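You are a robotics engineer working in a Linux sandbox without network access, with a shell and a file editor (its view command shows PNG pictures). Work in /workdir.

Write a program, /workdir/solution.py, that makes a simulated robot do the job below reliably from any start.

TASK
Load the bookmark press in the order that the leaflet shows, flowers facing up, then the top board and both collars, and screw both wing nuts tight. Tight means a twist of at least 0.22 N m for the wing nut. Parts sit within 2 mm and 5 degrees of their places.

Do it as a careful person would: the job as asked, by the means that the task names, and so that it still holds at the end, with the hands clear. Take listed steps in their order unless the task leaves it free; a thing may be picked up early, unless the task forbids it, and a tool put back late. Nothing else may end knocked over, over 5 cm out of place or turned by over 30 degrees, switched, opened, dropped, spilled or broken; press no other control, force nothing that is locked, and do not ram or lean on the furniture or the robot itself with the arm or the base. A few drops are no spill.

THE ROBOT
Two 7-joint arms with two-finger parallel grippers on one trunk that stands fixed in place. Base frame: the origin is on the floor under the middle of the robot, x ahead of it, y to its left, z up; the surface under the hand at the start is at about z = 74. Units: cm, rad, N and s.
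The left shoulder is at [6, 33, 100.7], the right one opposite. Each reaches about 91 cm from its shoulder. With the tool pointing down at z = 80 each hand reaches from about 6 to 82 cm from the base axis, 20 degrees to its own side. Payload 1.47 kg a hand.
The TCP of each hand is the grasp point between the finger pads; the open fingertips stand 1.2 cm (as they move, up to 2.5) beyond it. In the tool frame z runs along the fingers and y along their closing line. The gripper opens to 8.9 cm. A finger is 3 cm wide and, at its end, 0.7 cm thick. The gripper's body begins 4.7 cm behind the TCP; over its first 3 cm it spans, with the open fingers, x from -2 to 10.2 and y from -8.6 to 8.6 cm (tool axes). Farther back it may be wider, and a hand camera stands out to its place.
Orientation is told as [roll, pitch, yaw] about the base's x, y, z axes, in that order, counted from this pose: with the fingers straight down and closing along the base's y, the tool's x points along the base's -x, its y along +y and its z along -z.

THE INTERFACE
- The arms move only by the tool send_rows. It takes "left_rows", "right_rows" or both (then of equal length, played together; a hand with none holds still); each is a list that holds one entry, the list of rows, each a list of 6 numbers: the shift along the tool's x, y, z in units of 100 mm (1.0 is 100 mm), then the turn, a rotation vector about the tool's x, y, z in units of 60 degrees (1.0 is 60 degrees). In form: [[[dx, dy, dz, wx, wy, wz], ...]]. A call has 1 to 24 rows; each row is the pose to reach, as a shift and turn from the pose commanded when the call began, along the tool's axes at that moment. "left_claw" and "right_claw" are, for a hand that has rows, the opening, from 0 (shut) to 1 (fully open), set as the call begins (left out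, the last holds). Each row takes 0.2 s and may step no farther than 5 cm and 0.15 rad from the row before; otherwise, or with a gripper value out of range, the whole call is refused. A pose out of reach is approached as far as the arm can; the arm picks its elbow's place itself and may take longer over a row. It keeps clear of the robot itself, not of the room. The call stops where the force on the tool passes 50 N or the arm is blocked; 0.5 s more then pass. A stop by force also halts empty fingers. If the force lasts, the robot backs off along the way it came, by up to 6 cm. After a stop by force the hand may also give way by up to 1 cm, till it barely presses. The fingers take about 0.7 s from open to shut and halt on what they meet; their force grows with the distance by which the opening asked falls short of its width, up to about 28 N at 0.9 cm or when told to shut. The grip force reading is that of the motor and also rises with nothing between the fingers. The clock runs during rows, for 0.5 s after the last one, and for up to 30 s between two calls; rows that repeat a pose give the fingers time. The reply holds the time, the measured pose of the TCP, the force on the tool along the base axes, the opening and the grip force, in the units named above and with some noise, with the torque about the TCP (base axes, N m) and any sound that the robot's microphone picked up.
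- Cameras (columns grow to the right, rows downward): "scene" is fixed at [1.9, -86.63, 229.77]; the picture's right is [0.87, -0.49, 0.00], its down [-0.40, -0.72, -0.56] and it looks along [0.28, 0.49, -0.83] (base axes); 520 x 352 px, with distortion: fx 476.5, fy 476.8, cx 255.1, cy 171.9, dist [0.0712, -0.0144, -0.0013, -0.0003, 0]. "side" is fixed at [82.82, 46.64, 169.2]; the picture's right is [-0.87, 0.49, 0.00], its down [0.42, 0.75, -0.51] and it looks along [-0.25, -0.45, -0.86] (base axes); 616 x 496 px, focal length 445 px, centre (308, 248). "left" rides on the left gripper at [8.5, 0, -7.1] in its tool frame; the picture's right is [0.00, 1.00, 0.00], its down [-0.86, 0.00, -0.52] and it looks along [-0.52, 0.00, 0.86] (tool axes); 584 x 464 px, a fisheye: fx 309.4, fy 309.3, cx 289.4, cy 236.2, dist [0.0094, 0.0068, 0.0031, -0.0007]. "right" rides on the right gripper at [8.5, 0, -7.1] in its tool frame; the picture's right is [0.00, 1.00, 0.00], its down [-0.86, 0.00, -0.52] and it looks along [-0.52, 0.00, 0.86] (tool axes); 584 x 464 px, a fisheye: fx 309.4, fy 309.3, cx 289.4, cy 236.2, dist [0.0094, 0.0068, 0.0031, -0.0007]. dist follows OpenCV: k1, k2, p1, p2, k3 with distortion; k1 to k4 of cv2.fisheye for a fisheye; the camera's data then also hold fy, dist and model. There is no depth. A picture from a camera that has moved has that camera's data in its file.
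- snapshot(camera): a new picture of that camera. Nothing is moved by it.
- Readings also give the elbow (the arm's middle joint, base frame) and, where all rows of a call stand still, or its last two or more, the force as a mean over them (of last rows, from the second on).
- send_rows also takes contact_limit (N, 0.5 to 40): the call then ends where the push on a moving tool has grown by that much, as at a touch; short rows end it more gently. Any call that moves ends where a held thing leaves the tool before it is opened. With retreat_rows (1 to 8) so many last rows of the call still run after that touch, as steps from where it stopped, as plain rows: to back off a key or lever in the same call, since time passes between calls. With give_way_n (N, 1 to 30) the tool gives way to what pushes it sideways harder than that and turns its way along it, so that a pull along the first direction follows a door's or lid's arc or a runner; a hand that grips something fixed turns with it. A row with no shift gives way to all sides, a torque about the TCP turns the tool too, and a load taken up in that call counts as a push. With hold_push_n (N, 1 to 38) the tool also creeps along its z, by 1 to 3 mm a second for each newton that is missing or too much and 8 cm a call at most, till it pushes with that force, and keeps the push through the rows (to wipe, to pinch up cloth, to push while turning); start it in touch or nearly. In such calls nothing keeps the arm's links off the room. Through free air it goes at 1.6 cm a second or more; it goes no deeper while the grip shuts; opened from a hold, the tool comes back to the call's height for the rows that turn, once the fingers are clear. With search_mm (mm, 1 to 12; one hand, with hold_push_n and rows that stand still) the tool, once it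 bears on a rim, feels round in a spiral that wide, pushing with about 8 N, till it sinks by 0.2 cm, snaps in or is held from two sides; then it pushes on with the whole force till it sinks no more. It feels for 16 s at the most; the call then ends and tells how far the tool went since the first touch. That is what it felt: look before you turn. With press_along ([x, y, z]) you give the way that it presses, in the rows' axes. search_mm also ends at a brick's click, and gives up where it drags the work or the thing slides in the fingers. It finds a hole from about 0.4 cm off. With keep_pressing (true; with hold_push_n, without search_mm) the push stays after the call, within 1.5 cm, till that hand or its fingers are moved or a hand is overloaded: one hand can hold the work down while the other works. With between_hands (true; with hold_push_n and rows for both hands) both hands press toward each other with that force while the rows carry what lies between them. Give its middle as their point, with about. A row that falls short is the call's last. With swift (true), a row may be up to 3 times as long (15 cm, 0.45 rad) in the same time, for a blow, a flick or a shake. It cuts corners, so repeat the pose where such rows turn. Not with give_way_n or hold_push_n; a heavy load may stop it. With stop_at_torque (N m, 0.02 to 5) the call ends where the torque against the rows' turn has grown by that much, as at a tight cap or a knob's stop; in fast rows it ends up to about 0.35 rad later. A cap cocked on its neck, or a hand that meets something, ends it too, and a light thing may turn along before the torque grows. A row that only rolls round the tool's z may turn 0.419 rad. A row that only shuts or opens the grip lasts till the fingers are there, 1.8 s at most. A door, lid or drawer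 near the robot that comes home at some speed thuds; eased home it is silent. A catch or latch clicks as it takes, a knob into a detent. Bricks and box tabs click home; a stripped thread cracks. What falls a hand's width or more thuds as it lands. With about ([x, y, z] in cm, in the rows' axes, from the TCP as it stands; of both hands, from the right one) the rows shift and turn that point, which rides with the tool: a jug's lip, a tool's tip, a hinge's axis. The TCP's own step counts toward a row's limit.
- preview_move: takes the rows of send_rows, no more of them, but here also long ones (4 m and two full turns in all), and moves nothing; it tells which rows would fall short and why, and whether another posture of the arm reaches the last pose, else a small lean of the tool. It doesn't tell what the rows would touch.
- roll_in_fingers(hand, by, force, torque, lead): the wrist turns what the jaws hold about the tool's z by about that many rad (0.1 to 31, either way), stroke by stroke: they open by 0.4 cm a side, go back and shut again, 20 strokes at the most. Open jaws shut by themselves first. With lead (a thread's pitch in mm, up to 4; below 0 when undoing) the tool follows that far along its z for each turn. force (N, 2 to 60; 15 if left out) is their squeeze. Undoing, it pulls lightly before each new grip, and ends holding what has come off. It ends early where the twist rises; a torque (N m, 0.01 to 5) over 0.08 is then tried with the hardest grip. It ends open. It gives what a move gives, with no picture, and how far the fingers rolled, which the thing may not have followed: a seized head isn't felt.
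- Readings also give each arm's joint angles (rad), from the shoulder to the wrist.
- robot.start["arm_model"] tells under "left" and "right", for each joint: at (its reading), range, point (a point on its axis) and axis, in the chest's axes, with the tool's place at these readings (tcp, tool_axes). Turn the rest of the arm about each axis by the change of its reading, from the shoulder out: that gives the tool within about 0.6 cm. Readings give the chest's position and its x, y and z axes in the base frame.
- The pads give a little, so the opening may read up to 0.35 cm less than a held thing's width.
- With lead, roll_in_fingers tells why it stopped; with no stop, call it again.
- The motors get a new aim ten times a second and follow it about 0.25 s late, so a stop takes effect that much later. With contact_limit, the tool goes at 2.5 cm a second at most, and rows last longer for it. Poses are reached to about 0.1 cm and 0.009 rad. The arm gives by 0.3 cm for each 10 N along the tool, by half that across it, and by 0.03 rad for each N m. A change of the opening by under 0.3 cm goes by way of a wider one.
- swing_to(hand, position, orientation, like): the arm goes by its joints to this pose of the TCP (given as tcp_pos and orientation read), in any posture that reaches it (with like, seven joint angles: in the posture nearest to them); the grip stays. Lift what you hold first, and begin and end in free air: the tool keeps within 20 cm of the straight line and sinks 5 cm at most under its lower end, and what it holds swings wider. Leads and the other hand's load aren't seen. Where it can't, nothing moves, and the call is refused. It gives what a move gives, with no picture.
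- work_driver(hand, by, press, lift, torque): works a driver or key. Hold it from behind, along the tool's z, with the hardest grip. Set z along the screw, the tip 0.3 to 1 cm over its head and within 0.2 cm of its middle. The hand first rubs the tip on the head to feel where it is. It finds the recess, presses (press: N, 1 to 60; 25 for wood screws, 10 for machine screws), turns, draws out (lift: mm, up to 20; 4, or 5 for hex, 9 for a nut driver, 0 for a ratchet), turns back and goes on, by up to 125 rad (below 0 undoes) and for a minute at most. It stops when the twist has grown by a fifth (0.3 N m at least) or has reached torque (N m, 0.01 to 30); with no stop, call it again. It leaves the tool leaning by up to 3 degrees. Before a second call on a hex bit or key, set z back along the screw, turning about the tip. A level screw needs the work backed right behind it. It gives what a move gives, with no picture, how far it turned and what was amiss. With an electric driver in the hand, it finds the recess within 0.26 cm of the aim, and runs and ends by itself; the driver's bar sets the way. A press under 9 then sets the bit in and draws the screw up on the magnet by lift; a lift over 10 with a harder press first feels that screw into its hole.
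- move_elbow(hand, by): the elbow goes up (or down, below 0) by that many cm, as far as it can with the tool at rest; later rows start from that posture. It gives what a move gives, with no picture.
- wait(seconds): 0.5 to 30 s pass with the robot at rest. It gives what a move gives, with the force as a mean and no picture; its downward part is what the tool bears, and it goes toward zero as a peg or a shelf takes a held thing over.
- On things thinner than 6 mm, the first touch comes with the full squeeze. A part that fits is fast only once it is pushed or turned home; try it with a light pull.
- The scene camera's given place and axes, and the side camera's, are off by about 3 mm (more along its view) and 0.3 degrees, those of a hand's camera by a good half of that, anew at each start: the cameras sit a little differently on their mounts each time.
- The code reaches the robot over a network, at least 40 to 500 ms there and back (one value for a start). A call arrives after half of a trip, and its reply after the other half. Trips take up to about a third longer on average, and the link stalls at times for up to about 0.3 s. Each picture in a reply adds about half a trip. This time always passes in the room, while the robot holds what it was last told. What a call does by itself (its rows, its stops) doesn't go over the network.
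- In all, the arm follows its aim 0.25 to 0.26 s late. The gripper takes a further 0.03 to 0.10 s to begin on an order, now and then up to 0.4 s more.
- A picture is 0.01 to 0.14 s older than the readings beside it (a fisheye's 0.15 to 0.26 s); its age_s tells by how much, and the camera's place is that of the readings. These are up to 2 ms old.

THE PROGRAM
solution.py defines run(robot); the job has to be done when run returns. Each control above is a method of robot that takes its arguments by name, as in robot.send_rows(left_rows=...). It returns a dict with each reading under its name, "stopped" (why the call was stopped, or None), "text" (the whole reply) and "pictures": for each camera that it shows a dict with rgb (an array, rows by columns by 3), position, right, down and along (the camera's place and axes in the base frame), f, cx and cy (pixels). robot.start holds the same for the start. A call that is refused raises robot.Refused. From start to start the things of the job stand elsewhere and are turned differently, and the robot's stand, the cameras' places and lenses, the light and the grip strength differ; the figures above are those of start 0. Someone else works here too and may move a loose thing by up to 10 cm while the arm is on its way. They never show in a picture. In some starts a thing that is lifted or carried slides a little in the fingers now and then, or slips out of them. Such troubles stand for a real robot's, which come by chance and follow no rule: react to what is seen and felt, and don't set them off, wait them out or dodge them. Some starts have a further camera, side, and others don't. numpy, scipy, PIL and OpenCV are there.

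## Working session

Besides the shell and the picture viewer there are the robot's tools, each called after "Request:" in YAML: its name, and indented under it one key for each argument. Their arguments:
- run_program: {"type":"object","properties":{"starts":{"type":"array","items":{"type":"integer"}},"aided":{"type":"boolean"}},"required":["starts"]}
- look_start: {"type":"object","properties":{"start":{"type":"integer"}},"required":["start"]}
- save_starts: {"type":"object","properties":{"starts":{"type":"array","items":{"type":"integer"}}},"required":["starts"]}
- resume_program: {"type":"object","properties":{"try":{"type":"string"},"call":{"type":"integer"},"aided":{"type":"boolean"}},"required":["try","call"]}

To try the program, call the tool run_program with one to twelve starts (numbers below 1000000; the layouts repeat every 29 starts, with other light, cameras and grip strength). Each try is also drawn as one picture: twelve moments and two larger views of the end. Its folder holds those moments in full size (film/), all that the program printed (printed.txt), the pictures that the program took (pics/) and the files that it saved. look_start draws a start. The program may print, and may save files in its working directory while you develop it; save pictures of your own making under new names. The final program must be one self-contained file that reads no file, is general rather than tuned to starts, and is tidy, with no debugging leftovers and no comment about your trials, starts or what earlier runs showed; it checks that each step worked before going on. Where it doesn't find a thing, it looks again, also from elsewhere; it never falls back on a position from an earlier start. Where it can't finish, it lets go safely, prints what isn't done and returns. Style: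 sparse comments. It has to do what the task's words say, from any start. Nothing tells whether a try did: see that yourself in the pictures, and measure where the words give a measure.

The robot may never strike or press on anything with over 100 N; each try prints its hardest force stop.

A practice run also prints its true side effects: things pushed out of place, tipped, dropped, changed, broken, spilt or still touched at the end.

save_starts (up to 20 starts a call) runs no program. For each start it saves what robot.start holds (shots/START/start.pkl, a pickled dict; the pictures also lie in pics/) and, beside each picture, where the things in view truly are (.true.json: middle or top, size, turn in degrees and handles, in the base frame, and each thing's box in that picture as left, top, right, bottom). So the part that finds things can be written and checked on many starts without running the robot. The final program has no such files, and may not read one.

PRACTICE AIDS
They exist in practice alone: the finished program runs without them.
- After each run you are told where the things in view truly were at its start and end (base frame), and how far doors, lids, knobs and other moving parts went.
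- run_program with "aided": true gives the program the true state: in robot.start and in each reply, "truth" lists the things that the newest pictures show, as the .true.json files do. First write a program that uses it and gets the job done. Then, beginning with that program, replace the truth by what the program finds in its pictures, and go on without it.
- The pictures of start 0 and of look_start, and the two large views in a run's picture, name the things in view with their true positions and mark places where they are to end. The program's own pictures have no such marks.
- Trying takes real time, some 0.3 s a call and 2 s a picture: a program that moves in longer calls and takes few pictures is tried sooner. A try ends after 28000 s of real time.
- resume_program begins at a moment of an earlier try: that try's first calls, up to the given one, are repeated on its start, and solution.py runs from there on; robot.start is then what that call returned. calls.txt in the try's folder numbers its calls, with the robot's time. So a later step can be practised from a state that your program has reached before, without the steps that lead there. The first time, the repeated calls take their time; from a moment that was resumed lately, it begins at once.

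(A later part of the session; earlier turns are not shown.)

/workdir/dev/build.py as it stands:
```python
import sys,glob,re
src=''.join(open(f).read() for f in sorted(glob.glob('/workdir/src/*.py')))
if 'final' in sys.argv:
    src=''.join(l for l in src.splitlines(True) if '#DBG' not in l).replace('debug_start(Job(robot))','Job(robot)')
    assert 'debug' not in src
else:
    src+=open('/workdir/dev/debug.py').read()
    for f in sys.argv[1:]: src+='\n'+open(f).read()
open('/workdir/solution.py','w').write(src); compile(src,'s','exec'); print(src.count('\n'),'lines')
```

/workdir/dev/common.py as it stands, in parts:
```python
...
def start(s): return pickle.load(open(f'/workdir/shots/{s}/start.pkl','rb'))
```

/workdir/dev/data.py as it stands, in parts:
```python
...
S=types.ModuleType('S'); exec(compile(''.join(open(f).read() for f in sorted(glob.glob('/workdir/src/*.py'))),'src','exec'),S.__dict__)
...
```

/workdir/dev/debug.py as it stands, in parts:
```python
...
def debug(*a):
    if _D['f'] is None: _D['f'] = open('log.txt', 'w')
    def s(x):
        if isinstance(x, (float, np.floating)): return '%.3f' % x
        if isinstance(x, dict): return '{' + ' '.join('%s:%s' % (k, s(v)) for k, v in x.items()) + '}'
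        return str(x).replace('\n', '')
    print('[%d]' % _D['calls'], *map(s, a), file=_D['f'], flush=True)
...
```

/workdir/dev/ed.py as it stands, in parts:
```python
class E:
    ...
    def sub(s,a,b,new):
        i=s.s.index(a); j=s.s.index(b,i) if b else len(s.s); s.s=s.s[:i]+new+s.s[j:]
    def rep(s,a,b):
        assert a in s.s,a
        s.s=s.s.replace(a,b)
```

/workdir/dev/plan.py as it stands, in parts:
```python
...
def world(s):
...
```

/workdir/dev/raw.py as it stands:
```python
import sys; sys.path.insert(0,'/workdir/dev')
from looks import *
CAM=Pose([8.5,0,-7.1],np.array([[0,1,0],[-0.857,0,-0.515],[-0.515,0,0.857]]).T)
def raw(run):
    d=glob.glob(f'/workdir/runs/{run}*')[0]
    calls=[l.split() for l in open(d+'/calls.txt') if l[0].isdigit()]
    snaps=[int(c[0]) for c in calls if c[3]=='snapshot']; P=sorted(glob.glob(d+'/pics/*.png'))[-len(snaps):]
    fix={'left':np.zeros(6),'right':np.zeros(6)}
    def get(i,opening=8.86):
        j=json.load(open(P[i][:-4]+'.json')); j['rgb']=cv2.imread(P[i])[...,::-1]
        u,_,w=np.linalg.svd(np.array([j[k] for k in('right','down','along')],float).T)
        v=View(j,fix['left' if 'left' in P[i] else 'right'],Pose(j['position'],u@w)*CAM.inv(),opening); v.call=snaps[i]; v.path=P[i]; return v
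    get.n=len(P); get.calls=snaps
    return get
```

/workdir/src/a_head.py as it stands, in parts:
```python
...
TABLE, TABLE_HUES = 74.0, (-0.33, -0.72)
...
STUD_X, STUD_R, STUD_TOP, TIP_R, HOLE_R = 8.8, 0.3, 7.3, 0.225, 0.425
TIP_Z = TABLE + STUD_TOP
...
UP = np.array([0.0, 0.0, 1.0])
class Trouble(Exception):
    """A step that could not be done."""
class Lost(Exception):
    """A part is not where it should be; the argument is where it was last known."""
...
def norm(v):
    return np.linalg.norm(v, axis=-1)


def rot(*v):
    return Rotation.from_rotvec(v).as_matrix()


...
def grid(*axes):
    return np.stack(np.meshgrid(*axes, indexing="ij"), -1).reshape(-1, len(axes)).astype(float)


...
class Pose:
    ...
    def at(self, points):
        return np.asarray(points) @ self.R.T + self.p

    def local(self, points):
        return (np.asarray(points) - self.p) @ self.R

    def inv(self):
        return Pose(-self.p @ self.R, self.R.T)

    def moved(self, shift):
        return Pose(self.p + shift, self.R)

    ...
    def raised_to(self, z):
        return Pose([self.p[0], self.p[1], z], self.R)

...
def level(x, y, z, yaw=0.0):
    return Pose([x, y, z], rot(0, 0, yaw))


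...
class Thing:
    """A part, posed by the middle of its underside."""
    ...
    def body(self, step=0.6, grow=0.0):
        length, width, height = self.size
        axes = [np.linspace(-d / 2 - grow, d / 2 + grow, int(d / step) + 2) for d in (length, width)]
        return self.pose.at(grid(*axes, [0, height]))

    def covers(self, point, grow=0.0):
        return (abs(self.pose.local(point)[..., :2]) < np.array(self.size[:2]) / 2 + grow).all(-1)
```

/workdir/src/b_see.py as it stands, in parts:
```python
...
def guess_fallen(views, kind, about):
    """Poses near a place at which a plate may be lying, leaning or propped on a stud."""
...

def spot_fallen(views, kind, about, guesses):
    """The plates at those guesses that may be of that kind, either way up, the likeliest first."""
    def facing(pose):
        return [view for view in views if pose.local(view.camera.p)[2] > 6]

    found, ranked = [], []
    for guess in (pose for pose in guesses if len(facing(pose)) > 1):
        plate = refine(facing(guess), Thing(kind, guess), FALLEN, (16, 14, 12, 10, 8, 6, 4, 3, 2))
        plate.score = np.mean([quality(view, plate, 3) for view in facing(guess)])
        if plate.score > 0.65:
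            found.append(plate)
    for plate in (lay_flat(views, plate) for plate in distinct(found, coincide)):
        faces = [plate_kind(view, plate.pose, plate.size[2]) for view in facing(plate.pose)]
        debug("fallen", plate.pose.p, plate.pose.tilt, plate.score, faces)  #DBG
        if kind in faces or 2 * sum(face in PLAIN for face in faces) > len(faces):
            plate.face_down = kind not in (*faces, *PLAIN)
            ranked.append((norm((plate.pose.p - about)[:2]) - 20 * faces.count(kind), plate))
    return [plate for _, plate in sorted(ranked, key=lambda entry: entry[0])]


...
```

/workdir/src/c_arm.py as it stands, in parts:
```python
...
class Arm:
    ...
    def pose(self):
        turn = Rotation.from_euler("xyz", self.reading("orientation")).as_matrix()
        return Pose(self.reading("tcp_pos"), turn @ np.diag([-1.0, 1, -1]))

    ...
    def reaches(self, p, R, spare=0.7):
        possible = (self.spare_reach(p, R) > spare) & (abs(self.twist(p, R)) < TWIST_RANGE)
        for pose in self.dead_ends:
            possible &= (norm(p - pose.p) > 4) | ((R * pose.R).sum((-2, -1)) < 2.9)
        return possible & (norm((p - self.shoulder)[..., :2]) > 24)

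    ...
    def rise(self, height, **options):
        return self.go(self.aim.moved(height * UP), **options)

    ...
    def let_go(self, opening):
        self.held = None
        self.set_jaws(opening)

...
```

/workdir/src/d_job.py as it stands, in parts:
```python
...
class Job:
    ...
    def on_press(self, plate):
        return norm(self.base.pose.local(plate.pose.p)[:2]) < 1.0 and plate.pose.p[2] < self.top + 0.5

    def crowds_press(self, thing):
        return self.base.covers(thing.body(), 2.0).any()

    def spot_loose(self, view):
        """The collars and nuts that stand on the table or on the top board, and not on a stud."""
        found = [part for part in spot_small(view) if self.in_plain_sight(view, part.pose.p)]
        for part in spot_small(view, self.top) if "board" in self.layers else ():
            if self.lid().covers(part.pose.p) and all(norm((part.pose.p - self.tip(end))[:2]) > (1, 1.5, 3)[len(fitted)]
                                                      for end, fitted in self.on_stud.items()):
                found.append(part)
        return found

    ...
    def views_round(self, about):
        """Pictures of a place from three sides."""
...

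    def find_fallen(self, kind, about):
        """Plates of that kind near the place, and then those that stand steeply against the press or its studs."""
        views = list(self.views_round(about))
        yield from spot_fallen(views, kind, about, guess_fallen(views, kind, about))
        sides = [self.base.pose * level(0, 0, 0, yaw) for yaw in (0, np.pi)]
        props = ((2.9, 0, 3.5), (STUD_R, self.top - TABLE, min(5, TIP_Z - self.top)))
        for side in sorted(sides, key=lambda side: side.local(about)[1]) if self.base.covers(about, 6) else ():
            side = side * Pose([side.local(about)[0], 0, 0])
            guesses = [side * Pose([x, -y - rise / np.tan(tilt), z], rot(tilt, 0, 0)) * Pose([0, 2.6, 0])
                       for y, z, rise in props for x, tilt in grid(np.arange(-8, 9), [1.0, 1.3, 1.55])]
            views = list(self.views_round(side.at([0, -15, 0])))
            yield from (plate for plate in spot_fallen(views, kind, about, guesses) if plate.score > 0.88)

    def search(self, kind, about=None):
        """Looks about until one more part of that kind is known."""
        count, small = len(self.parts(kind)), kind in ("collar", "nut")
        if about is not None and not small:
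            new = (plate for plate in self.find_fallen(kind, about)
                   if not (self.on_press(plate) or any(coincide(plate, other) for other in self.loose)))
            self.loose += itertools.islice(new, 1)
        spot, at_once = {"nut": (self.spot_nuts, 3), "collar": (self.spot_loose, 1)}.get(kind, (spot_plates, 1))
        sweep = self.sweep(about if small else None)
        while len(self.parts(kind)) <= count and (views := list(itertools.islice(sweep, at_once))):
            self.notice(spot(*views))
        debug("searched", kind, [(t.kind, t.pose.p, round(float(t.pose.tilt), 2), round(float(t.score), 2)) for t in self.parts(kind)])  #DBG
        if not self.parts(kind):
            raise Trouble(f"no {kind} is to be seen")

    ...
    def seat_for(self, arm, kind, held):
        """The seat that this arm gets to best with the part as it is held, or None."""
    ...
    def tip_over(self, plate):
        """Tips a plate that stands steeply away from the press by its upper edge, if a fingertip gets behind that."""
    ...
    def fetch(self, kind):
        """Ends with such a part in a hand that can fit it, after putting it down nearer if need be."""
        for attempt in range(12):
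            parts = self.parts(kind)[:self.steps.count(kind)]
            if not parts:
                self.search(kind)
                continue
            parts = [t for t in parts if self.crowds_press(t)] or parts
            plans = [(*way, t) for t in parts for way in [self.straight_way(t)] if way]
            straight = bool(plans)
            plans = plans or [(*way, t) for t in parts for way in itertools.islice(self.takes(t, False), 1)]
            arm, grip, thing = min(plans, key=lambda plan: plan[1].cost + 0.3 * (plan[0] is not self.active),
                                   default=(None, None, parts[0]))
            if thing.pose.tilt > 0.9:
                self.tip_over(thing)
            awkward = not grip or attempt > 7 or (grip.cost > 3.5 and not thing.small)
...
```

View /workdir/view/a.png

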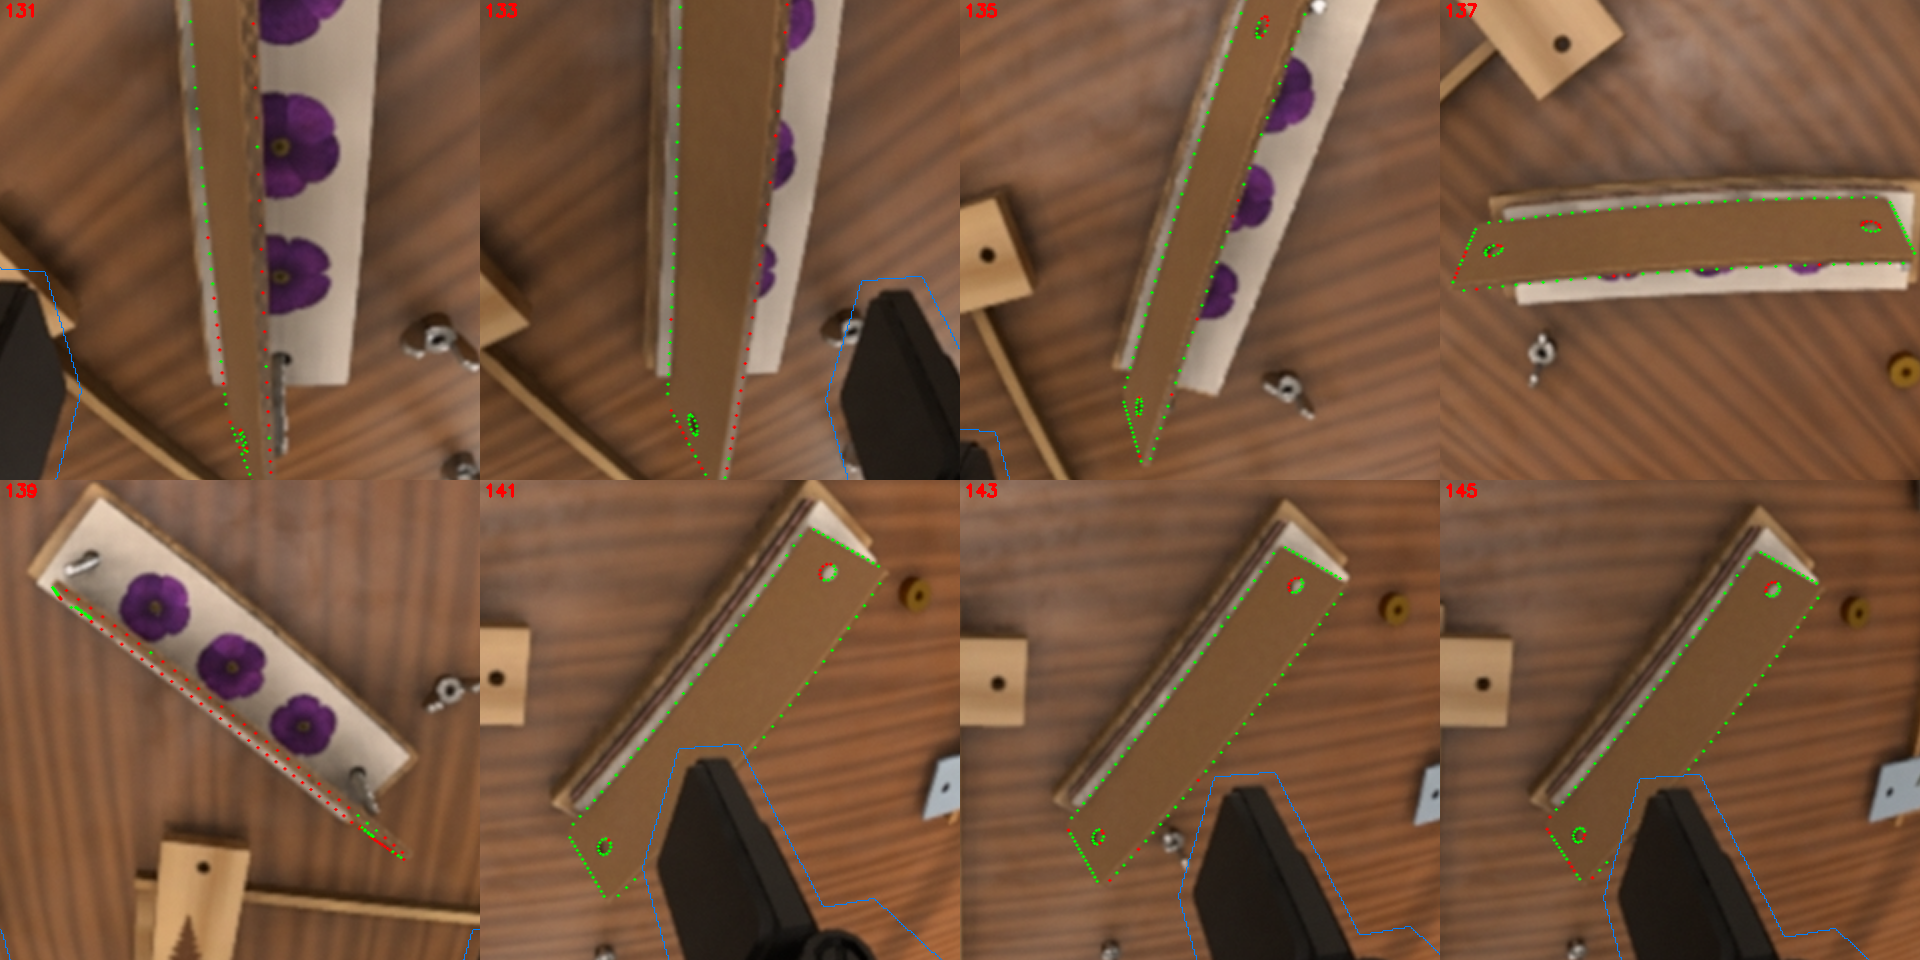

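```bash
cd /workdir && python - <<'E'
import sys; sys.path.insert(0,'/workdir/dev')
from ed import E
with E('src/d_job.py') as e:
    e.sub('    def find_fallen(self, kind, about):','    def search(self, kind, about=None):','''    def stands_on_stack(self, plate):
        feet = np.sort(plate.body(30)[:, 2])[:4]
        return plate.pose.tilt > 0.9 and abs(feet - self.top).max() < 0.7 and self.base.covers(plate.pose.p)

    def find_fallen(self, kind, about):
        """Plates of that kind near the place, and then those that stand steeply against the press or its studs."""
        above = list(self.views_round(about))
        yield from spot_fallen(above, kind, about, guess_fallen(above, kind, about), 0.65)
        sides = [self.base.pose * level(0, 0, 0, yaw) for yaw in (0, np.pi)]
        for side in sorted(sides, key=lambda side: side.local(about)[1]) if self.base.covers(about, 6) else ():
            side = side * Pose([side.local(about)[0], 0, 0])
            views = list(self.views_round(side.at([0, -18, 0])))
            yield from spot_fallen(views, kind, about, guess_steep(side * Pose([0, -2.9, 0]), 3.5), 0.88)
            guesses = guess_steep(side * Pose([0, -STUD_R, self.top - TABLE]), min(5, TIP_Z - self.top))
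            yield from filter(self.stands_on_stack, spot_fallen(above + views, kind, about, guesses, 0.55))

''')
    e.rep('''    def spot_loose(self, view):''','''    def in_the_way(self, thing):
        """Whether the part crowds the press, or lies on or close beside another part."""
        others = [t for t in self.loose if t.kind != thing.kind or t.pose.p[2] < thing.pose.p[2] - 0.15]
        return self.crowds_press(thing) or any(thing.covers(t.body(), 1.5).any() for t in others)

    def spot_loose(self, view):''')
    e.rep("parts = [t for t in parts if self.crowds_press(t)] or parts","parts = [t for t in parts if self.in_the_way(t)] or parts\n            parts = [t for t in parts if self.crowds_press(t)] or parts")
with E('src/b_see.py') as e:
    e.rep('''def spot_fallen(views, kind, about, guesses):''','''def guess_steep(wall, rise):
    """Poses of a plate that stands on its long edge and leans on a wall, which it touches that high up."""
    return [wall * Pose([x, -rise / np.tan(tilt), 0], rot(tilt, 0, 0)) * Pose([0, 2.6, 0])
            for x, tilt in grid(np.arange(-8, 9), [1.0, 1.3, 1.55])]


def spot_fallen(views, kind, about, guesses, least_score):''')
    e.rep("        if plate.score > 0.65:\n            found.append(plate)","        if plate.score > least_score:\n            found.append(plate)")
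with E('src/d_job.py') as e:
    e.rep('''    def in_the_way(self, thing):
        """Whether the part crowds the press, or lies on or close beside another part."""''','''    def crowds_others(self, thing):
        """Whether the part lies on or close beside another one."""''')
    e.rep("return self.crowds_press(thing) or any(thing.covers","return any(thing.covers")
    e.rep("parts = [t for t in parts if self.in_the_way(t)] or parts\n            parts = [t for t in parts if self.crowds_press(t)] or parts",
          "parts = list(filter(self.crowds_press, parts)) or list(filter(self.crowds_others, parts)) or parts")
E
cat > dev/t.py <<'E'
import sys,time; sys.path.insert(0,'/workdir/dev')
from raw import *
from plan import world
S.debug=lambda *a: print(*a)
g=raw('039_start539'); V=lambda c:g(g.calls.index(c))
job=world(539%29); job.layers=['felt','pink','card','white']; job.base=Thing('base',level(62.03,7.96,74,2.395))
job.loose=[t for t in job.loose if t.kind not in ('pink','card','white')]
seq=iter([[135,137,139],[141,143,145],[135,137,139]])
job.views_round=lambda about:[V(c) for c in next(seq)]
t0=time.time()
P=list(job.find_fallen('card',job.base.pose.p+7*UP)); p=P[0]; print(len(P))
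print(time.time()-t0,p.pose.p,job.base.pose.local(p.pose.p),p.pose.tilt,p.score,p.face_down, job.on_press(p))
class Stop(Exception): pass
def arrive(arm,t): print(arm.side,job.base.pose.local(t.p)); raise Stop
job.arrive=arrive
try: job.tip_over(p); print('no way')
except Stop: pass
for s in range(29):
    job=world(s); print(s,[t.kind for t in job.loose if job.crowds_others(t)],end='; ')
E
python dev/t.py; sed -n '/def tip_over/,/def nudge/p' src/d_job.py | grep -n arrive
```

```text
fallen [61.71  9.85 79.66] 1.2588728772509457 0.6883054582478925 ['card', 'card', 'card', 'card', 'card']
1
9.118494987487793 [61.71  9.85 79.66] [ 1.52 -1.17  5.66] 1.2588728772509457 0.6883054582478925 False False
tip over card [61.71  9.85 79.66] 1.2588728772509457 1.5 0.0 1.57 0.0 left
left [ 1.46  2.43 14.15]
0 []; 1 ['board']; 2 []; 3 []; 4 []; 5 []; 6 []; 7 []; 8 []; 9 []; 10 []; 11 []; 12 []; 13 []; 14 ['collar']; 15 []; 16 []; 17 []; 18 []; 19 []; 20 []; 21 []; 22 []; 23 []; 24 []; 25 []; 26 []; 27 []; 28 []; 13:                self.arrive(arm, tool.moved(5 * UP))
```

```bash
cd /workdir && cat > dev/x_stack.py <<'E'
_RNG = {}
def _start_no():
    import re
    m = re.search(r'start(\d+)', os.getcwd())
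    return int(m.group(1)) if m else 1
_fetch = Job.fetch
def fetch(self, kind):
    key = len(self.layers); n = _start_no()
    plan = [{0: 'n', 1: 's', 2: 'n'}, {0: 's', 2: 's', 3: 's'}, {5: 's', 6: 's', 7: 's'}][n % 3]
    if key > (4, 3, 7)[n % 3]: raise Trouble('test ends')
    arm = _fetch(self, kind)
    rng = _RNG.setdefault('rng', np.random.default_rng(n))
    if key in _RNG or key not in plan: return arm
    _RNG[key] = 1
    now = arm.pose * arm.held.pose
    for _ in range(30):
        if plan[key] == 'n':
            other = min((t for t in self.loose if not t.small), key=lambda t: norm(t.pose.p - now.p))
            where = now.moved(rng.uniform(.45, .9) * (other.pose.p - now.p) * [1, 1, 0] + 1.5 * UP) * level(rng.uniform(-2, 2), 0, 0, rng.uniform(-.25, .25))
        else:
            side = rng.choice([-1, 1])
            where = self.seat_for(arm, kind, arm.held.pose).raised_to(TIP_Z + 0.5) * level(rng.uniform(-2.5, 2.5), side * rng.uniform(0.6, 1.4), 0, rng.uniform(-.02, .02)) * Pose([0, 0, 0], rot(-side * rng.uniform(0.1, .5), 0, 0))
        tool = where * arm.held.pose.inv()
        if arm.reaches(tool.p, tool.R): break
    else: return arm
    self.arrive(arm, tool)
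    debug('INJECT', plan[key], kind, where.p, 'local', self.base.pose.local(where.p), 'BASE', self.base.pose.p, self.base.pose.yaw)
    arm.let_go(8.8); arm.rise(2)
    raise Lost(arm.pose.p)
Job.fetch = fetch
E
python dev/build.py dev/x_stack.py
```

```text
2083 lines
```

Request:
run_program:
  starts: [529,530,531,532,533,534,535,536,537,538,539,540]

```text
start 529: the program ran to its end; ended at 703 s after 289 calls; force stops 0; side effects: none; picture: runs/040_start529/film.png
truly, at the start (base frame, cm): press base middle [57.7, 8.8, 77.6], turned 155.0 degrees; felt pad middle [69.5, 36.2, 75.4], turned -96.0 degrees; pink blotter middle [58.6, -18.6, 75.3], turned -113.0 degrees; corrugated card middle [53.2, 37.9, 75.4], turned -96.0 degrees; white blotter middle [61.3, 37.0, 75.3], turned -96.0 degrees; corrugated card middle [66.2, -21.8, 75.4], turned -113.0 degrees; blue blotter middle [51.0, -15.5, 75.3], turned -113.0 degrees; felt pad middle [73.8, -24.9, 75.4], turned -113.0 degrees; top board middle [83.4, 25.9, 75.3], turned 92.0 degrees; brass collar middle [60.1, 21.8, 74.5], turned 66.0 degrees; brass collar middle [81.0, 3.3, 74.5], turned -56.0 degrees; wing nut middle [53.0, 21.6, 75.0], turned 148.0 degrees; wing nut middle [74.7, 13.5, 75.0], turned -11.0 degrees; layer rest middle [62.4, -20.2, 74.6], turned -113.0 degrees; layer rest middle [65.4, 36.6, 74.6], turned -96.0 degrees
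truly, at the end (base frame, cm): press base middle [57.7, 8.8, 77.6], turned 155.0 degrees; felt pad middle [57.7, 8.8, 75.8], turned 155.0 degrees; pink blotter middle [57.7, 8.8, 76.2], turned 155.0 degrees; corrugated card middle [57.8, 8.9, 76.6], turned 155.0 degrees; white blotter middle [57.7, 8.7, 76.9], turned 155.0 degrees; corrugated card middle [38.0, 14.9, 74.2], turned 90.0 degrees; blue blotter middle [51.0, -15.5, 75.3], turned -113.0 degrees; felt pad middle [47.1, 0.1, 74.2], turned -180.0 degrees; top board middle [83.4, 25.9, 75.3], turned 92.0 degrees; brass collar middle [60.1, 21.8, 74.5], turned 66.0 degrees; brass collar middle [81.0, 3.3, 74.5], turned -56.0 degrees; wing nut middle [53.0, 21.6, 75.0], turned 148.0 degrees; wing nut middle [74.7, 13.5, 75.0], turned -11.0 degrees
Not done: card, blue, felt, board, collar, collar, nut, nut (test ends)

start 530: the program ran to its end; ended at 1352 s after 551 calls; force stops 0; side effects: none; picture: runs/040_start530/film.png
truly, at the start (base frame, cm): press base middle [35.6, -5.5, 77.6], turned 178.0 degrees; felt pad middle [63.9, 21.7, 75.4], turned -95.0 degrees; pink blotter middle [50.4, -37.3, 75.3], turned -86.0 degrees; corrugated card middle [47.5, 23.0, 75.4], turned -95.0 degrees; white blotter middle [55.7, 22.3, 75.3], turned -95.0 degrees; corrugated card middle [58.6, -36.8, 75.4], turned -86.0 degrees; blue blotter middle [42.3, -37.8, 75.3], turned -86.0 degrees; felt pad middle [66.8, -36.3, 75.4], turned -86.0 degrees; top board middle [72.1, 21.0, 75.8], turned -95.0 degrees; brass collar middle [60.5, -9.3, 74.5], turned -161.0 degrees; brass collar middle [50.1, -14.5, 74.5], turned -33.0 degrees; wing nut middle [68.4, -1.3, 75.0], turned 23.0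 degrees; wing nut middle [54.9, -1.3, 75.0], turned 141.0 degrees; layer rest middle [54.5, -37.0, 74.6], turned -86.0 degrees; layer rest middle [59.8, 22.0, 74.6], turned -95.0 degrees
truly, at the end (base frame, cm): press base middle [35.4, -5.6, 77.6], turned 178.0 degrees; felt pad middle [35.5, -5.5, 78.0], turned -2.0 degrees; pink blotter middle [35.4, -5.5, 76.2], turned -2.0 degrees; corrugated card middle [35.5, -5.7, 76.6], turned 178.0 degrees; white blotter middle [35.5, -5.6, 76.9], turned -2.0 degrees; corrugated card middle [35.6, -5.6, 77.2], turned -3.0 degrees; blue blotter middle [35.3, -5.6, 77.6], turned -2.0 degrees; felt pad middle [35.4, -5.6, 75.8], turned -2.0 degrees; top board middle [36.5, -10.2, 76.4], turned -2.0 degrees; brass collar middle [60.9, -9.6, 74.5], turned -158.0 degrees; brass collar middle [51.5, -15.6, 74.5], turned -66.0 degrees; wing nut middle [68.4, -1.3, 75.0], turned 23.0 degrees; wing nut middle [54.1, -3.0, 75.0], turned 103.0 degrees; layer rest middle [54.5, -37.0, 74.6], turned -86.0 degrees
Not done: board, collar, collar, nut, nut (no board is to be seen)

start 531: the program ran to its end; ended at 781 s after 330 calls; force stops 0; side effects: none; picture: runs/040_start531/film.png
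truly, at the start (base frame, cm): press base middle [62.6, 9.0, 77.6], turned 116.0 degrees; felt pad middle [56.8, 36.3, 75.4], turned -92.0 degrees; pink blotter middle [56.8, -25.8, 75.3], turned -81.0 degrees; corrugated card middle [40.4, 36.9, 75.4], turned -92.0 degrees; white blotter middle [48.6, 36.6, 75.3], turned -92.0 degrees; corrugated card middle [64.9, -24.5, 75.4], turned -81.0 degrees; blue blotter middle [48.7, -27.1, 75.3], turned -81.0 degrees; felt pad middle [73.0, -23.2, 75.4], turned -81.0 degrees; top board middle [76.1, 44.4, 74.6], turned 72.0 degrees; brass collar middle [47.6, 17.1, 74.5], turned -13.0 degrees; brass collar middle [45.9, -7.9, 74.5], turned 139.0 degrees; wing nut middle [73.8, -1.5, 75.0], turned -108.0 degrees; wing nut middle [83.6, -21.8, 75.0], turned -96.0 degrees; layer rest middle [52.7, 36.4, 74.6], turned -92.0 degrees; layer rest middle [60.9, -25.1, 74.6], turned -81.0 degrees
truly, at the end (base frame, cm): press base middle [62.5, 9.1, 77.6], turned 116.0 degrees; felt pad middle [56.8, 36.3, 75.4], turned -92.0 degrees; pink blotter middle [56.9, -25.8, 75.3], turned -81.0 degrees; corrugated card middle [40.4, 36.9, 75.4], turned -92.0 degrees; white blotter middle [48.6, 36.6, 75.3], turned -92.0 degrees; corrugated card middle [57.6, -11.6, 75.3], turned -92.0 degrees; blue blotter middle [48.2, -27.0, 75.3], turned -84.0 degrees; felt pad middle [62.5, 9.1, 75.8], turned -64.0 degrees; top board middle [76.1, 44.4, 74.6], turned 72.0 degrees; brass collar middle [47.6, 17.1, 74.5], turned -13.0 degrees; brass collar middle [45.9, -7.9, 74.5], turned 139.0 degrees; wing nut middle [73.8, -1.5, 75.0], turned -108.0 degrees; wing nut middle [83.6, -21.8, 75.0], turned -96.0 degrees; layer rest middle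 [52.7, 36.4, 74.6], turned -92.0 degrees
Not done: pink, card, white, card, blue, felt, board, collar, collar, nut, nut (the pink would not go on)

start 532: the program ran to its end; ended at 654 s after 299 calls; force stops 0; side effects: none; picture: runs/040_start532/film.png
truly, at the start (base frame, cm): press base middle [55.2, 10.4, 77.6], turned -173.0 degrees; felt pad middle [60.4, 33.4, 75.4], turned -90.0 degrees; pink blotter middle [50.7, -24.0, 75.3], turned -85.0 degrees; corrugated card middle [44.0, 33.4, 75.4], turned -90.0 degrees; white blotter middle [52.2, 33.4, 75.3], turned -90.0 degrees; corrugated card middle [58.8, -23.3, 75.4], turned -85.0 degrees; blue blotter middle [42.5, -24.8, 75.3], turned -85.0 degrees; felt pad middle [67.0, -22.5, 75.4], turned -85.0 degrees; top board middle [79.7, 39.4, 74.6], turned 133.0 degrees; brass collar middle [43.7, -5.6, 74.5], turned 5.0 degrees; brass collar middle [34.8, 6.1, 74.5], turned 121.0 degrees; wing nut middle [52.4, 18.7, 75.0], turned -4.0 degrees; wing nut middle [59.4, -7.3, 75.0], turned 176.0 degrees; layer rest middle [56.3, 33.4, 74.6], turned -90.0 degrees; layer rest middle [54.8, -23.6, 74.6], turned -85.0 degrees
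truly, at the end (base frame, cm): press base middle [55.2, 10.3, 77.6], turned -173.0 degrees; felt pad middle [60.4, 33.4, 75.4], turned -90.0 degrees; pink blotter middle [55.3, 10.4, 76.2], turned -173.0 degrees; corrugated card middle [55.2, 10.2, 76.6], turned -173.0 degrees; white blotter middle [55.1, 10.3, 76.9], turned -173.0 degrees; corrugated card middle [58.8, -23.3, 75.4], turned -85.0 degrees; blue blotter middle [42.5, -24.8, 75.3], turned -85.0 degrees; felt pad middle [55.3, 10.4, 75.8], turned -173.0 degrees; top board middle [79.7, 39.4, 74.6], turned 133.0 degrees; brass collar middle [43.7, -5.6, 74.5], turned 5.0 degrees; brass collar middle [34.8, 6.1, 74.5], turned 121.0 degrees; wing nut middle [52.5, 19.0, 75.0], turned -2.0 degrees; wing nut middle [59.4, -7.3, 75.0], turned 176.0 degrees; layer rest middle [56.3, 33.4, 74.6], turned -90.0 degrees; layer rest middle [54.8, -23.6, 74.6], turned -85.0 degrees
Not done: card, blue, felt, board, collar, collar, nut, nut (test ends)

start 533: the program ran to its end; ended at 1285 s after 478 calls; force stops 0; side effects: none; picture: runs/040_start533/film.png
truly, at the start (base frame, cm): press base middle [48.3, -18.9, 77.6], turned -8.0 degrees; felt pad middle [72.2, 21.9, 75.4], turned -89.0 degrees; pink blotter middle [58.5, -39.5, 75.3], turned -75.0 degrees; corrugated card middle [55.8, 21.6, 75.4], turned -89.0 degrees; white blotter middle [64.0, 21.7, 75.3], turned -89.0 degrees; corrugated card middle [66.4, -37.4, 75.4], turned -75.0 degrees; blue blotter middle [50.6, -41.5, 75.3], turned -75.0 degrees; felt pad middle [74.4, -35.3, 75.4], turned -75.0 degrees; top board middle [82.1, 30.2, 75.6], turned -94.0 degrees; brass collar middle [53.1, 7.8, 74.5], turned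 -74.0 degrees; brass collar middle [64.0, -12.8, 74.5], turned 33.0 degrees; wing nut middle [62.6, -7.5, 75.0], turned 121.0 degrees; wing nut middle [75.1, -5.8, 75.0], turned -163.0 degrees; layer rest middle [68.1, 21.8, 74.6], turned -89.0 degrees; layer rest middle [62.5, -38.4, 74.6], turned -75.0 degrees
truly, at the end (base frame, cm): press base middle [48.3, -18.9, 77.6], turned -8.0 degrees; felt pad middle [48.3, -18.9, 78.0], turned -9.0 degrees; pink blotter middle [48.2, -18.9, 76.2], turned -8.0 degrees; corrugated card middle [48.2, -18.9, 77.2], turned -8.0 degrees; white blotter middle [48.2, -18.8, 76.9], turned -8.0 degrees; corrugated card middle [48.3, -18.9, 76.6], turned -8.0 degrees; blue blotter middle [48.4, -18.8, 77.6], turned 172.0 degrees; felt pad middle [48.3, -19.0, 75.8], turned -8.0 degrees; top board middle [48.3, -18.9, 78.8], turned -8.0 degrees; brass collar middle [53.1, 7.8, 74.5], turned -74.0 degrees; brass collar middle [64.0, -12.8, 74.5], turned 33.0 degrees; wing nut middle [62.6, -7.5, 75.0], turned 121.0 degrees; wing nut middle [75.1, -5.8, 75.0], turned -163.0 degrees
Not done: collar, collar, nut, nut (test ends)

start 534: the program ran to its end; ended at 689 s after 288 calls; force stops 0; side effects: none; picture: runs/040_start534/film.png
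truly, at the start (base frame, cm): press base middle [53.4, -1.4, 77.6], turned 96.0 degrees; felt pad middle [60.1, 26.4, 75.4], turned -102.0 degrees; pink blotter middle [50.9, -32.4, 75.3], turned -110.0 degrees; corrugated card middle [44.1, 30.0, 75.4], turned -102.0 degrees; white blotter middle [52.1, 28.2, 75.3], turned -102.0 degrees; corrugated card middle [58.6, -35.2, 75.4], turned -110.0 degrees; blue blotter middle [43.2, -29.6, 75.3], turned -110.0 degrees; felt pad middle [66.3, -38.0, 75.4], turned -110.0 degrees; top board middle [84.5, 31.1, 74.6], turned 124.0 degrees; brass collar middle [84.5, -31.0, 74.5], turned 29.0 degrees; brass collar middle [71.0, -19.0, 74.5], turned 69.0 degrees; wing nut middle [62.9, -3.4, 75.0], turned -20.0 degrees; wing nut middle [43.9, 1.7, 75.0], turned 135.0 degrees; layer rest middle [56.1, 27.3, 74.6], turned -102.0 degrees; layer rest middle [54.8, -33.8, 74.6], turned -110.0 degrees
truly, at the end (base frame, cm): press base middle [53.3, -1.4, 77.6], turned 96.0 degrees; felt pad middle [60.1, 26.4, 75.4], turned -102.0 degrees; pink blotter middle [53.3, -1.4, 76.2], turned -84.0 degrees; corrugated card middle [53.3, -1.4, 76.6], turned 96.0 degrees; white blotter middle [53.3, -1.4, 76.9], turned 95.0 degrees; corrugated card middle [53.3, -1.5, 77.3], turned -84.0 degrees; blue blotter middle [43.2, -29.6, 75.3], turned -110.0 degrees; felt pad middle [53.2, -1.6, 75.8], turned -84.0 degrees; top board middle [84.5, 31.1, 74.6], turned 124.0 degrees; brass collar middle [84.5, -31.0, 74.5], turned 29.0 degrees; brass collar middle [71.0, -19.0, 74.5], turned 69.0 degrees; wing nut middle [63.0, -3.6, 75.0], turned -13.0 degrees; wing nut middle [43.9, 1.7, 75.0], turned 135.0 degrees; layer rest middle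 [54.8, -33.8, 74.6], turned -110.0 degrees; layer rest middle [56.1, 27.3, 74.6], turned -102.0 degrees
Not done: blue, felt, board, collar, collar, nut, nut (test ends)

start 535: the program ran to its end; ended at 719 s after 320 calls; force stops 0; side effects: none; picture: runs/040_start535/film.png
truly, at the start (base frame, cm): press base middle [59.6, -2.4, 77.6], turned 25.0 degrees; felt pad middle [71.6, 24.0, 75.4], turned -80.0 degrees; pink blotter middle [57.9, -35.8, 75.3], turned -79.0 degrees; corrugated card middle [55.5, 21.2, 75.4], turned -80.0 degrees; white blotter middle [63.6, 22.6, 75.3], turned -80.0 degrees; corrugated card middle [66.0, -34.2, 75.4], turned -79.0 degrees; blue blotter middle [49.9, -37.3, 75.3], turned -79.0 degrees; felt pad middle [74.0, -32.7, 75.4], turned -79.0 degrees; top board middle [86.8, 31.8, 74.9], turned -97.0 degrees; brass collar middle [57.1, -15.8, 74.5], turned 166.0 degrees; brass collar middle [85.3, -7.5, 74.5], turned -33.0 degrees; wing nut middle [77.0, 8.0, 75.0], turned 160.0 degrees; wing nut middle [74.9, -12.8, 75.0], turned 157.0 degrees; layer rest middle [62.0, -35.0, 74.6], turned -79.0 degrees; layer rest middle [67.6, 23.3, 74.6], turned -80.0 degrees
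truly, at the end (base frame, cm): press base middle [59.6, -2.5, 77.6], turned 24.0 degrees; felt pad middle [59.6, -2.6, 75.8], turned 25.0 degrees; pink blotter middle [59.7, -2.5, 76.2], turned 25.0 degrees; corrugated card middle [59.7, -2.6, 76.6], turned 24.0 degrees; white blotter middle [59.6, -2.5, 76.9], turned -156.0 degrees; corrugated card middle [65.0, -15.0, 74.2], turned 60.0 degrees; blue blotter middle [49.9, -37.3, 75.3], turned -79.0 degrees; felt pad middle [50.1, 6.0, 74.2], turned 0.0 degrees; top board middle [86.8, 31.8, 74.9], turned -97.0 degrees; brass collar middle [57.1, -15.8, 74.5], turned 166.0 degrees; brass collar middle [85.3, -7.5, 74.5], turned -33.0 degrees; wing nut middle [77.0, 8.0, 75.0], turned 160.0 degrees; wing nut middle [74.9, -12.8, 75.0], turned 157.0 degrees
Not done: card, blue, felt, board, collar, collar, nut, nut (test ends)

start 536: the program ran to its end; ended at 764 s after 336 calls; force stops 0; side effects: none; picture: runs/040_start536/film.png
truly, at the start (base frame, cm): press base middle [46.8, -13.2, 77.6], turned 9.0 degrees; felt pad middle [65.0, 22.9, 75.4], turned -86.0 degrees; pink blotter middle [55.6, -30.4, 75.3], turned -93.0 degrees; corrugated card middle [48.7, 21.7, 75.4], turned -86.0 degrees; white blotter middle [56.8, 22.3, 75.3], turned -86.0 degrees; corrugated card middle [63.8, -30.9, 75.4], turned -93.0 degrees; blue blotter middle [47.4, -30.0, 75.3], turned -93.0 degrees; felt pad middle [72.0, -31.3, 75.4], turned -93.0 degrees; top board middle [86.5, 26.4, 74.9], turned 177.0 degrees; brass collar middle [57.3, 8.8, 74.5], turned 47.0 degrees; brass collar middle [58.8, -5.6, 74.5], turned -87.0 degrees; wing nut middle [70.3, 0.9, 75.0], turned 31.0 degrees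; wing nut middle [41.9, 0.7, 75.0], turned 69.0 degrees; layer rest middle [60.9, 22.6, 74.6], turned -86.0 degrees; layer rest middle [59.7, -30.7, 74.6], turned -93.0 degrees
truly, at the end (base frame, cm): press base middle [46.8, -13.3, 77.6], turned 9.0 degrees; felt pad middle [46.7, -13.4, 78.0], turned 9.0 degrees; pink blotter middle [46.7, -13.3, 76.2], turned -171.0 degrees; corrugated card middle [46.8, -13.2, 77.3], turned 9.0 degrees; white blotter middle [46.8, -13.3, 76.9], turned 9.0 degrees; corrugated card middle [46.7, -13.3, 76.6], turned -171.0 degrees; blue blotter middle [46.8, -13.3, 77.6], turned -171.0 degrees; felt pad middle [46.7, -13.3, 75.8], turned -171.0 degrees; top board middle [46.2, -8.8, 76.4], turned -171.0 degrees; brass collar middle [57.3, 8.8, 74.5], turned 47.0 degrees; brass collar middle [66.9, -4.3, 74.5], turned -103.0 degrees; wing nut middle [70.3, 0.9, 75.0], turned 31.0 degrees; wing nut middle [41.9, 0.7, 75.0], turned 69.0 degrees
Not done: board, collar, collar, nut, nut (no board is to be seen)

start 537: the program ran to its end; ended at 638 s after 281 calls; force stops 0; side effects: none; picture: runs/040_start537/film.png
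truly, at the start (base frame, cm): press base middle [38.3, -4.0, 77.6], turned -177.0 degrees; felt pad middle [61.3, 23.3, 75.4], turned -105.0 degrees; pink blotter middle [52.2, -33.9, 75.3], turned -91.0 degrees; corrugated card middle [45.4, 27.5, 75.4], turned -105.0 degrees; white blotter middle [53.4, 25.4, 75.3], turned -105.0 degrees; corrugated card middle [60.4, -34.0, 75.4], turned -91.0 degrees; blue blotter middle [44.0, -33.7, 75.3], turned -91.0 degrees; felt pad middle [68.6, -34.2, 75.4], turned -91.0 degrees; top board middle [69.2, 21.2, 75.8], turned -105.0 degrees; brass collar middle [55.8, -2.7, 74.5], turned -76.0 degrees; brass collar middle [70.9, -16.2, 74.5], turned -137.0 degrees; wing nut middle [48.9, 7.2, 75.0], turned 60.0 degrees; wing nut middle [63.0, -8.1, 75.0], turned 124.0 degrees; layer rest middle [56.3, -33.9, 74.6], turned -91.0 degrees; layer rest middle [57.3, 24.3, 74.6], turned -105.0 degrees
truly, at the end (base frame, cm): press base middle [38.3, -4.0, 77.6], turned -177.0 degrees; felt pad middle [61.3, 23.3, 75.4], turned -105.0 degrees; pink blotter middle [38.4, -4.0, 76.2], turned -177.0 degrees; corrugated card middle [38.3, -3.9, 77.3], turned -177.0 degrees; white blotter middle [38.3, -4.0, 76.9], turned -177.0 degrees; corrugated card middle [38.3, -3.9, 76.6], turned 3.0 degrees; blue blotter middle [43.6, -33.7, 75.3], turned -87.0 degrees; felt pad middle [38.2, -4.0, 75.8], turned -177.0 degrees; top board middle [69.2, 21.2, 75.8], turned -105.0 degrees; brass collar middle [55.8, -2.7, 74.5], turned -76.0 degrees; brass collar middle [70.9, -16.2, 74.5], turned -137.0 degrees; wing nut middle [48.9, 7.1, 75.0], turned 62.0 degrees; wing nut middle [63.0, -8.1, 75.0], turned 124.0 degrees; layer rest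 middle [56.3, -33.9, 74.6], turned -91.0 degrees
Not done: blue, felt, board, collar, collar, nut, nut (test ends)

start 538: the program ran to its end; ended at 710 s after 263 calls; force stops 0; side effects: none; picture: runs/040_start538/film.png
truly, at the start (base frame, cm): press base middle [43.9, 1.4, 77.6], turned -24.0 degrees; felt pad middle [59.5, 22.5, 75.4], turned -102.0 degrees; pink blotter middle [54.6, -26.6, 75.3], turned -82.0 degrees; corrugated card middle [43.5, 25.9, 75.4], turned -102.0 degrees; white blotter middle [51.5, 24.2, 75.3], turned -102.0 degrees; corrugated card middle [62.7, -25.5, 75.4], turned -82.0 degrees; blue blotter middle [46.5, -27.7, 75.3], turned -82.0 degrees; felt pad middle [70.9, -24.4, 75.4], turned -82.0 degrees; top board middle [81.0, 32.4, 74.6], turned 138.0 degrees; brass collar middle [76.3, 14.0, 74.5], turned -36.0 degrees; brass collar middle [66.9, -5.0, 74.5], turned -143.0 degrees; wing nut middle [50.9, -9.5, 75.0], turned 56.0 degrees; wing nut middle [59.1, -0.2, 75.0], turned 173.0 degrees; layer rest middle [55.5, 23.3, 74.6], turned -102.0 degrees; layer rest middle [58.7, -26.1, 74.6], turned -82.0 degrees
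truly, at the end (base frame, cm): press base middle [43.9, 1.4, 77.6], turned -24.0 degrees; felt pad middle [59.5, 22.5, 75.4], turned -102.0 degrees; pink blotter middle [43.9, 1.4, 76.2], turned -24.0 degrees; corrugated card middle [43.9, 1.4, 76.6], turned 155.0 degrees; white blotter middle [43.9, 1.4, 76.9], turned 156.0 degrees; corrugated card middle [38.2, -4.6, 74.2], turned -25.0 degrees; blue blotter middle [46.5, -27.7, 75.3], turned -82.0 degrees; felt pad middle [43.9, 1.4, 75.8], turned -24.0 degrees; top board middle [81.0, 32.4, 74.6], turned 138.0 degrees; brass collar middle [76.3, 14.0, 74.5], turned -36.0 degrees; brass collar middle [66.9, -5.0, 74.5], turned -143.0 degrees; wing nut middle [50.9, -9.5, 75.0], turned 57.0 degrees; wing nut middle [59.1, -0.2, 75.0], turned 173.0 degrees
Not done: card, blue, felt, board, collar, collar, nut, nut (test ends)

start 539: the program ran to its end; ended at 1920 s after 793 calls; force stops 0; side effects: none; picture: runs/040_start539/film.png
truly, at the start (base frame, cm): press base middle [65.8, 6.8, 77.6], turned -43.0 degrees; felt pad middle [57.8, 30.4, 75.4], turned -100.0 degrees; pink blotter middle [57.3, -21.0, 75.3], turned -92.0 degrees; corrugated card middle [41.7, 33.3, 75.4], turned -100.0 degrees; white blotter middle [49.8, 31.8, 75.3], turned -100.0 degrees; corrugated card middle [65.5, -21.2, 75.4], turned -92.0 degrees; blue blotter middle [49.1, -20.7, 75.3], turned -92.0 degrees; felt pad middle [73.7, -21.4, 75.4], turned -92.0 degrees; top board middle [65.9, 28.9, 75.8], turned -100.0 degrees; brass collar middle [34.9, 3.0, 74.5], turned 172.0 degrees; brass collar middle [64.6, -6.2, 74.5], turned -148.0 degrees; wing nut middle [39.8, 14.9, 75.0], turned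 -168.0 degrees; wing nut middle [50.1, 10.1, 75.0], turned 26.0 degrees; layer rest middle [61.4, -21.1, 74.6], turned -92.0 degrees; layer rest middle [53.8, 31.1, 74.6], turned -100.0 degrees
truly, at the end (base frame, cm): press base middle [62.3, 8.6, 77.6], turned -43.0 degrees; felt pad middle [62.4, 8.5, 75.8], turned 137.0 degrees; pink blotter middle [62.4, 8.5, 76.2], turned 137.0 degrees; corrugated card middle [62.4, 8.7, 77.2], turned 137.0 degrees; white blotter middle [62.3, 8.6, 76.9], turned 136.0 degrees; corrugated card middle [62.3, 8.6, 76.6], turned 136.0 degrees; blue blotter middle [62.4, 8.7, 77.6], turned -43.0 degrees; felt pad middle [62.3, 8.5, 78.0], turned 137.0 degrees; top board middle [62.3, 8.6, 78.8], turned 137.0 degrees; brass collar middle [34.9, 3.0, 74.5], turned 172.0 degrees; brass collar middle [64.6, -6.2, 74.5], turned -148.0 degrees; wing nut middle [39.8, 14.9, 75.0], turned -168.0 degrees; wing nut middle [43.3, 3.9, 75.0], turned -86.0 degrees; layer rest middle [53.8, 31.1, 74.6], turned -100.0 degrees
Not done: collar, collar, nut, nut (test ends)

start 540: the program ran to its end; ended at 640 s after 295 calls; force stops 0; side effects: none; picture: runs/040_start540/film.png
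truly, at the start (base frame, cm): press base middle [50.0, -0.5, 77.6], turned 10.0 degrees; felt pad middle [61.2, 27.8, 75.4], turned -80.0 degrees; pink blotter middle [46.4, -30.7, 75.3], turned -81.0 degrees; corrugated card middle [45.0, 25.0, 75.4], turned -80.0 degrees; white blotter middle [53.1, 26.4, 75.3], turned -80.0 degrees; corrugated card middle [54.5, -29.4, 75.4], turned -81.0 degrees; blue blotter middle [38.3, -31.9, 75.3], turned -81.0 degrees; felt pad middle [62.6, -28.2, 75.4], turned -81.0 degrees; top board middle [82.0, 36.0, 74.9], turned 38.0 degrees; brass collar middle [72.1, 12.4, 74.5], turned -137.0 degrees; brass collar middle [69.0, -3.2, 74.5], turned 36.0 degrees; wing nut middle [53.4, 11.1, 75.0], turned -23.0 degrees; wing nut middle [70.8, -13.5, 75.0], turned 122.0 degrees; layer rest middle [50.4, -30.0, 74.6], turned -81.0 degrees; layer rest middle [57.1, 27.1, 74.6], turned -80.0 degrees
truly, at the end (base frame, cm): press base middle [49.9, -0.6, 77.6], turned 10.0 degrees; felt pad middle [61.2, 27.8, 75.4], turned -80.0 degrees; pink blotter middle [49.9, -0.5, 76.2], turned -170.0 degrees; corrugated card middle [49.7, -0.5, 77.3], turned 10.0 degrees; white blotter middle [49.8, -0.6, 76.9], turned 10.0 degrees; corrugated card middle [49.9, -0.6, 76.6], turned 10.0 degrees; blue blotter middle [47.9, -48.6, 75.3], turned -80.0 degrees; felt pad middle [50.0, -0.6, 75.8], turned -170.0 degrees; top board middle [82.0, 36.0, 74.9], turned 38.0 degrees; brass collar middle [72.1, 12.4, 74.5], turned -137.0 degrees; brass collar middle [69.0, -3.2, 74.5], turned 36.0 degrees; wing nut middle [53.4, 11.1, 75.0], turned -23.0 degrees; wing nut middle [70.8, -13.5, 75.0], turned 122.0 degrees; layer rest middle [59.6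, -45.0, 74.6], turned -81.0 degrees; layer rest middle [57.1, 27.1, 74.6], turned -80.0 degrees
Not done: blue, felt, board, collar, collar, nut, nut (test ends)
```

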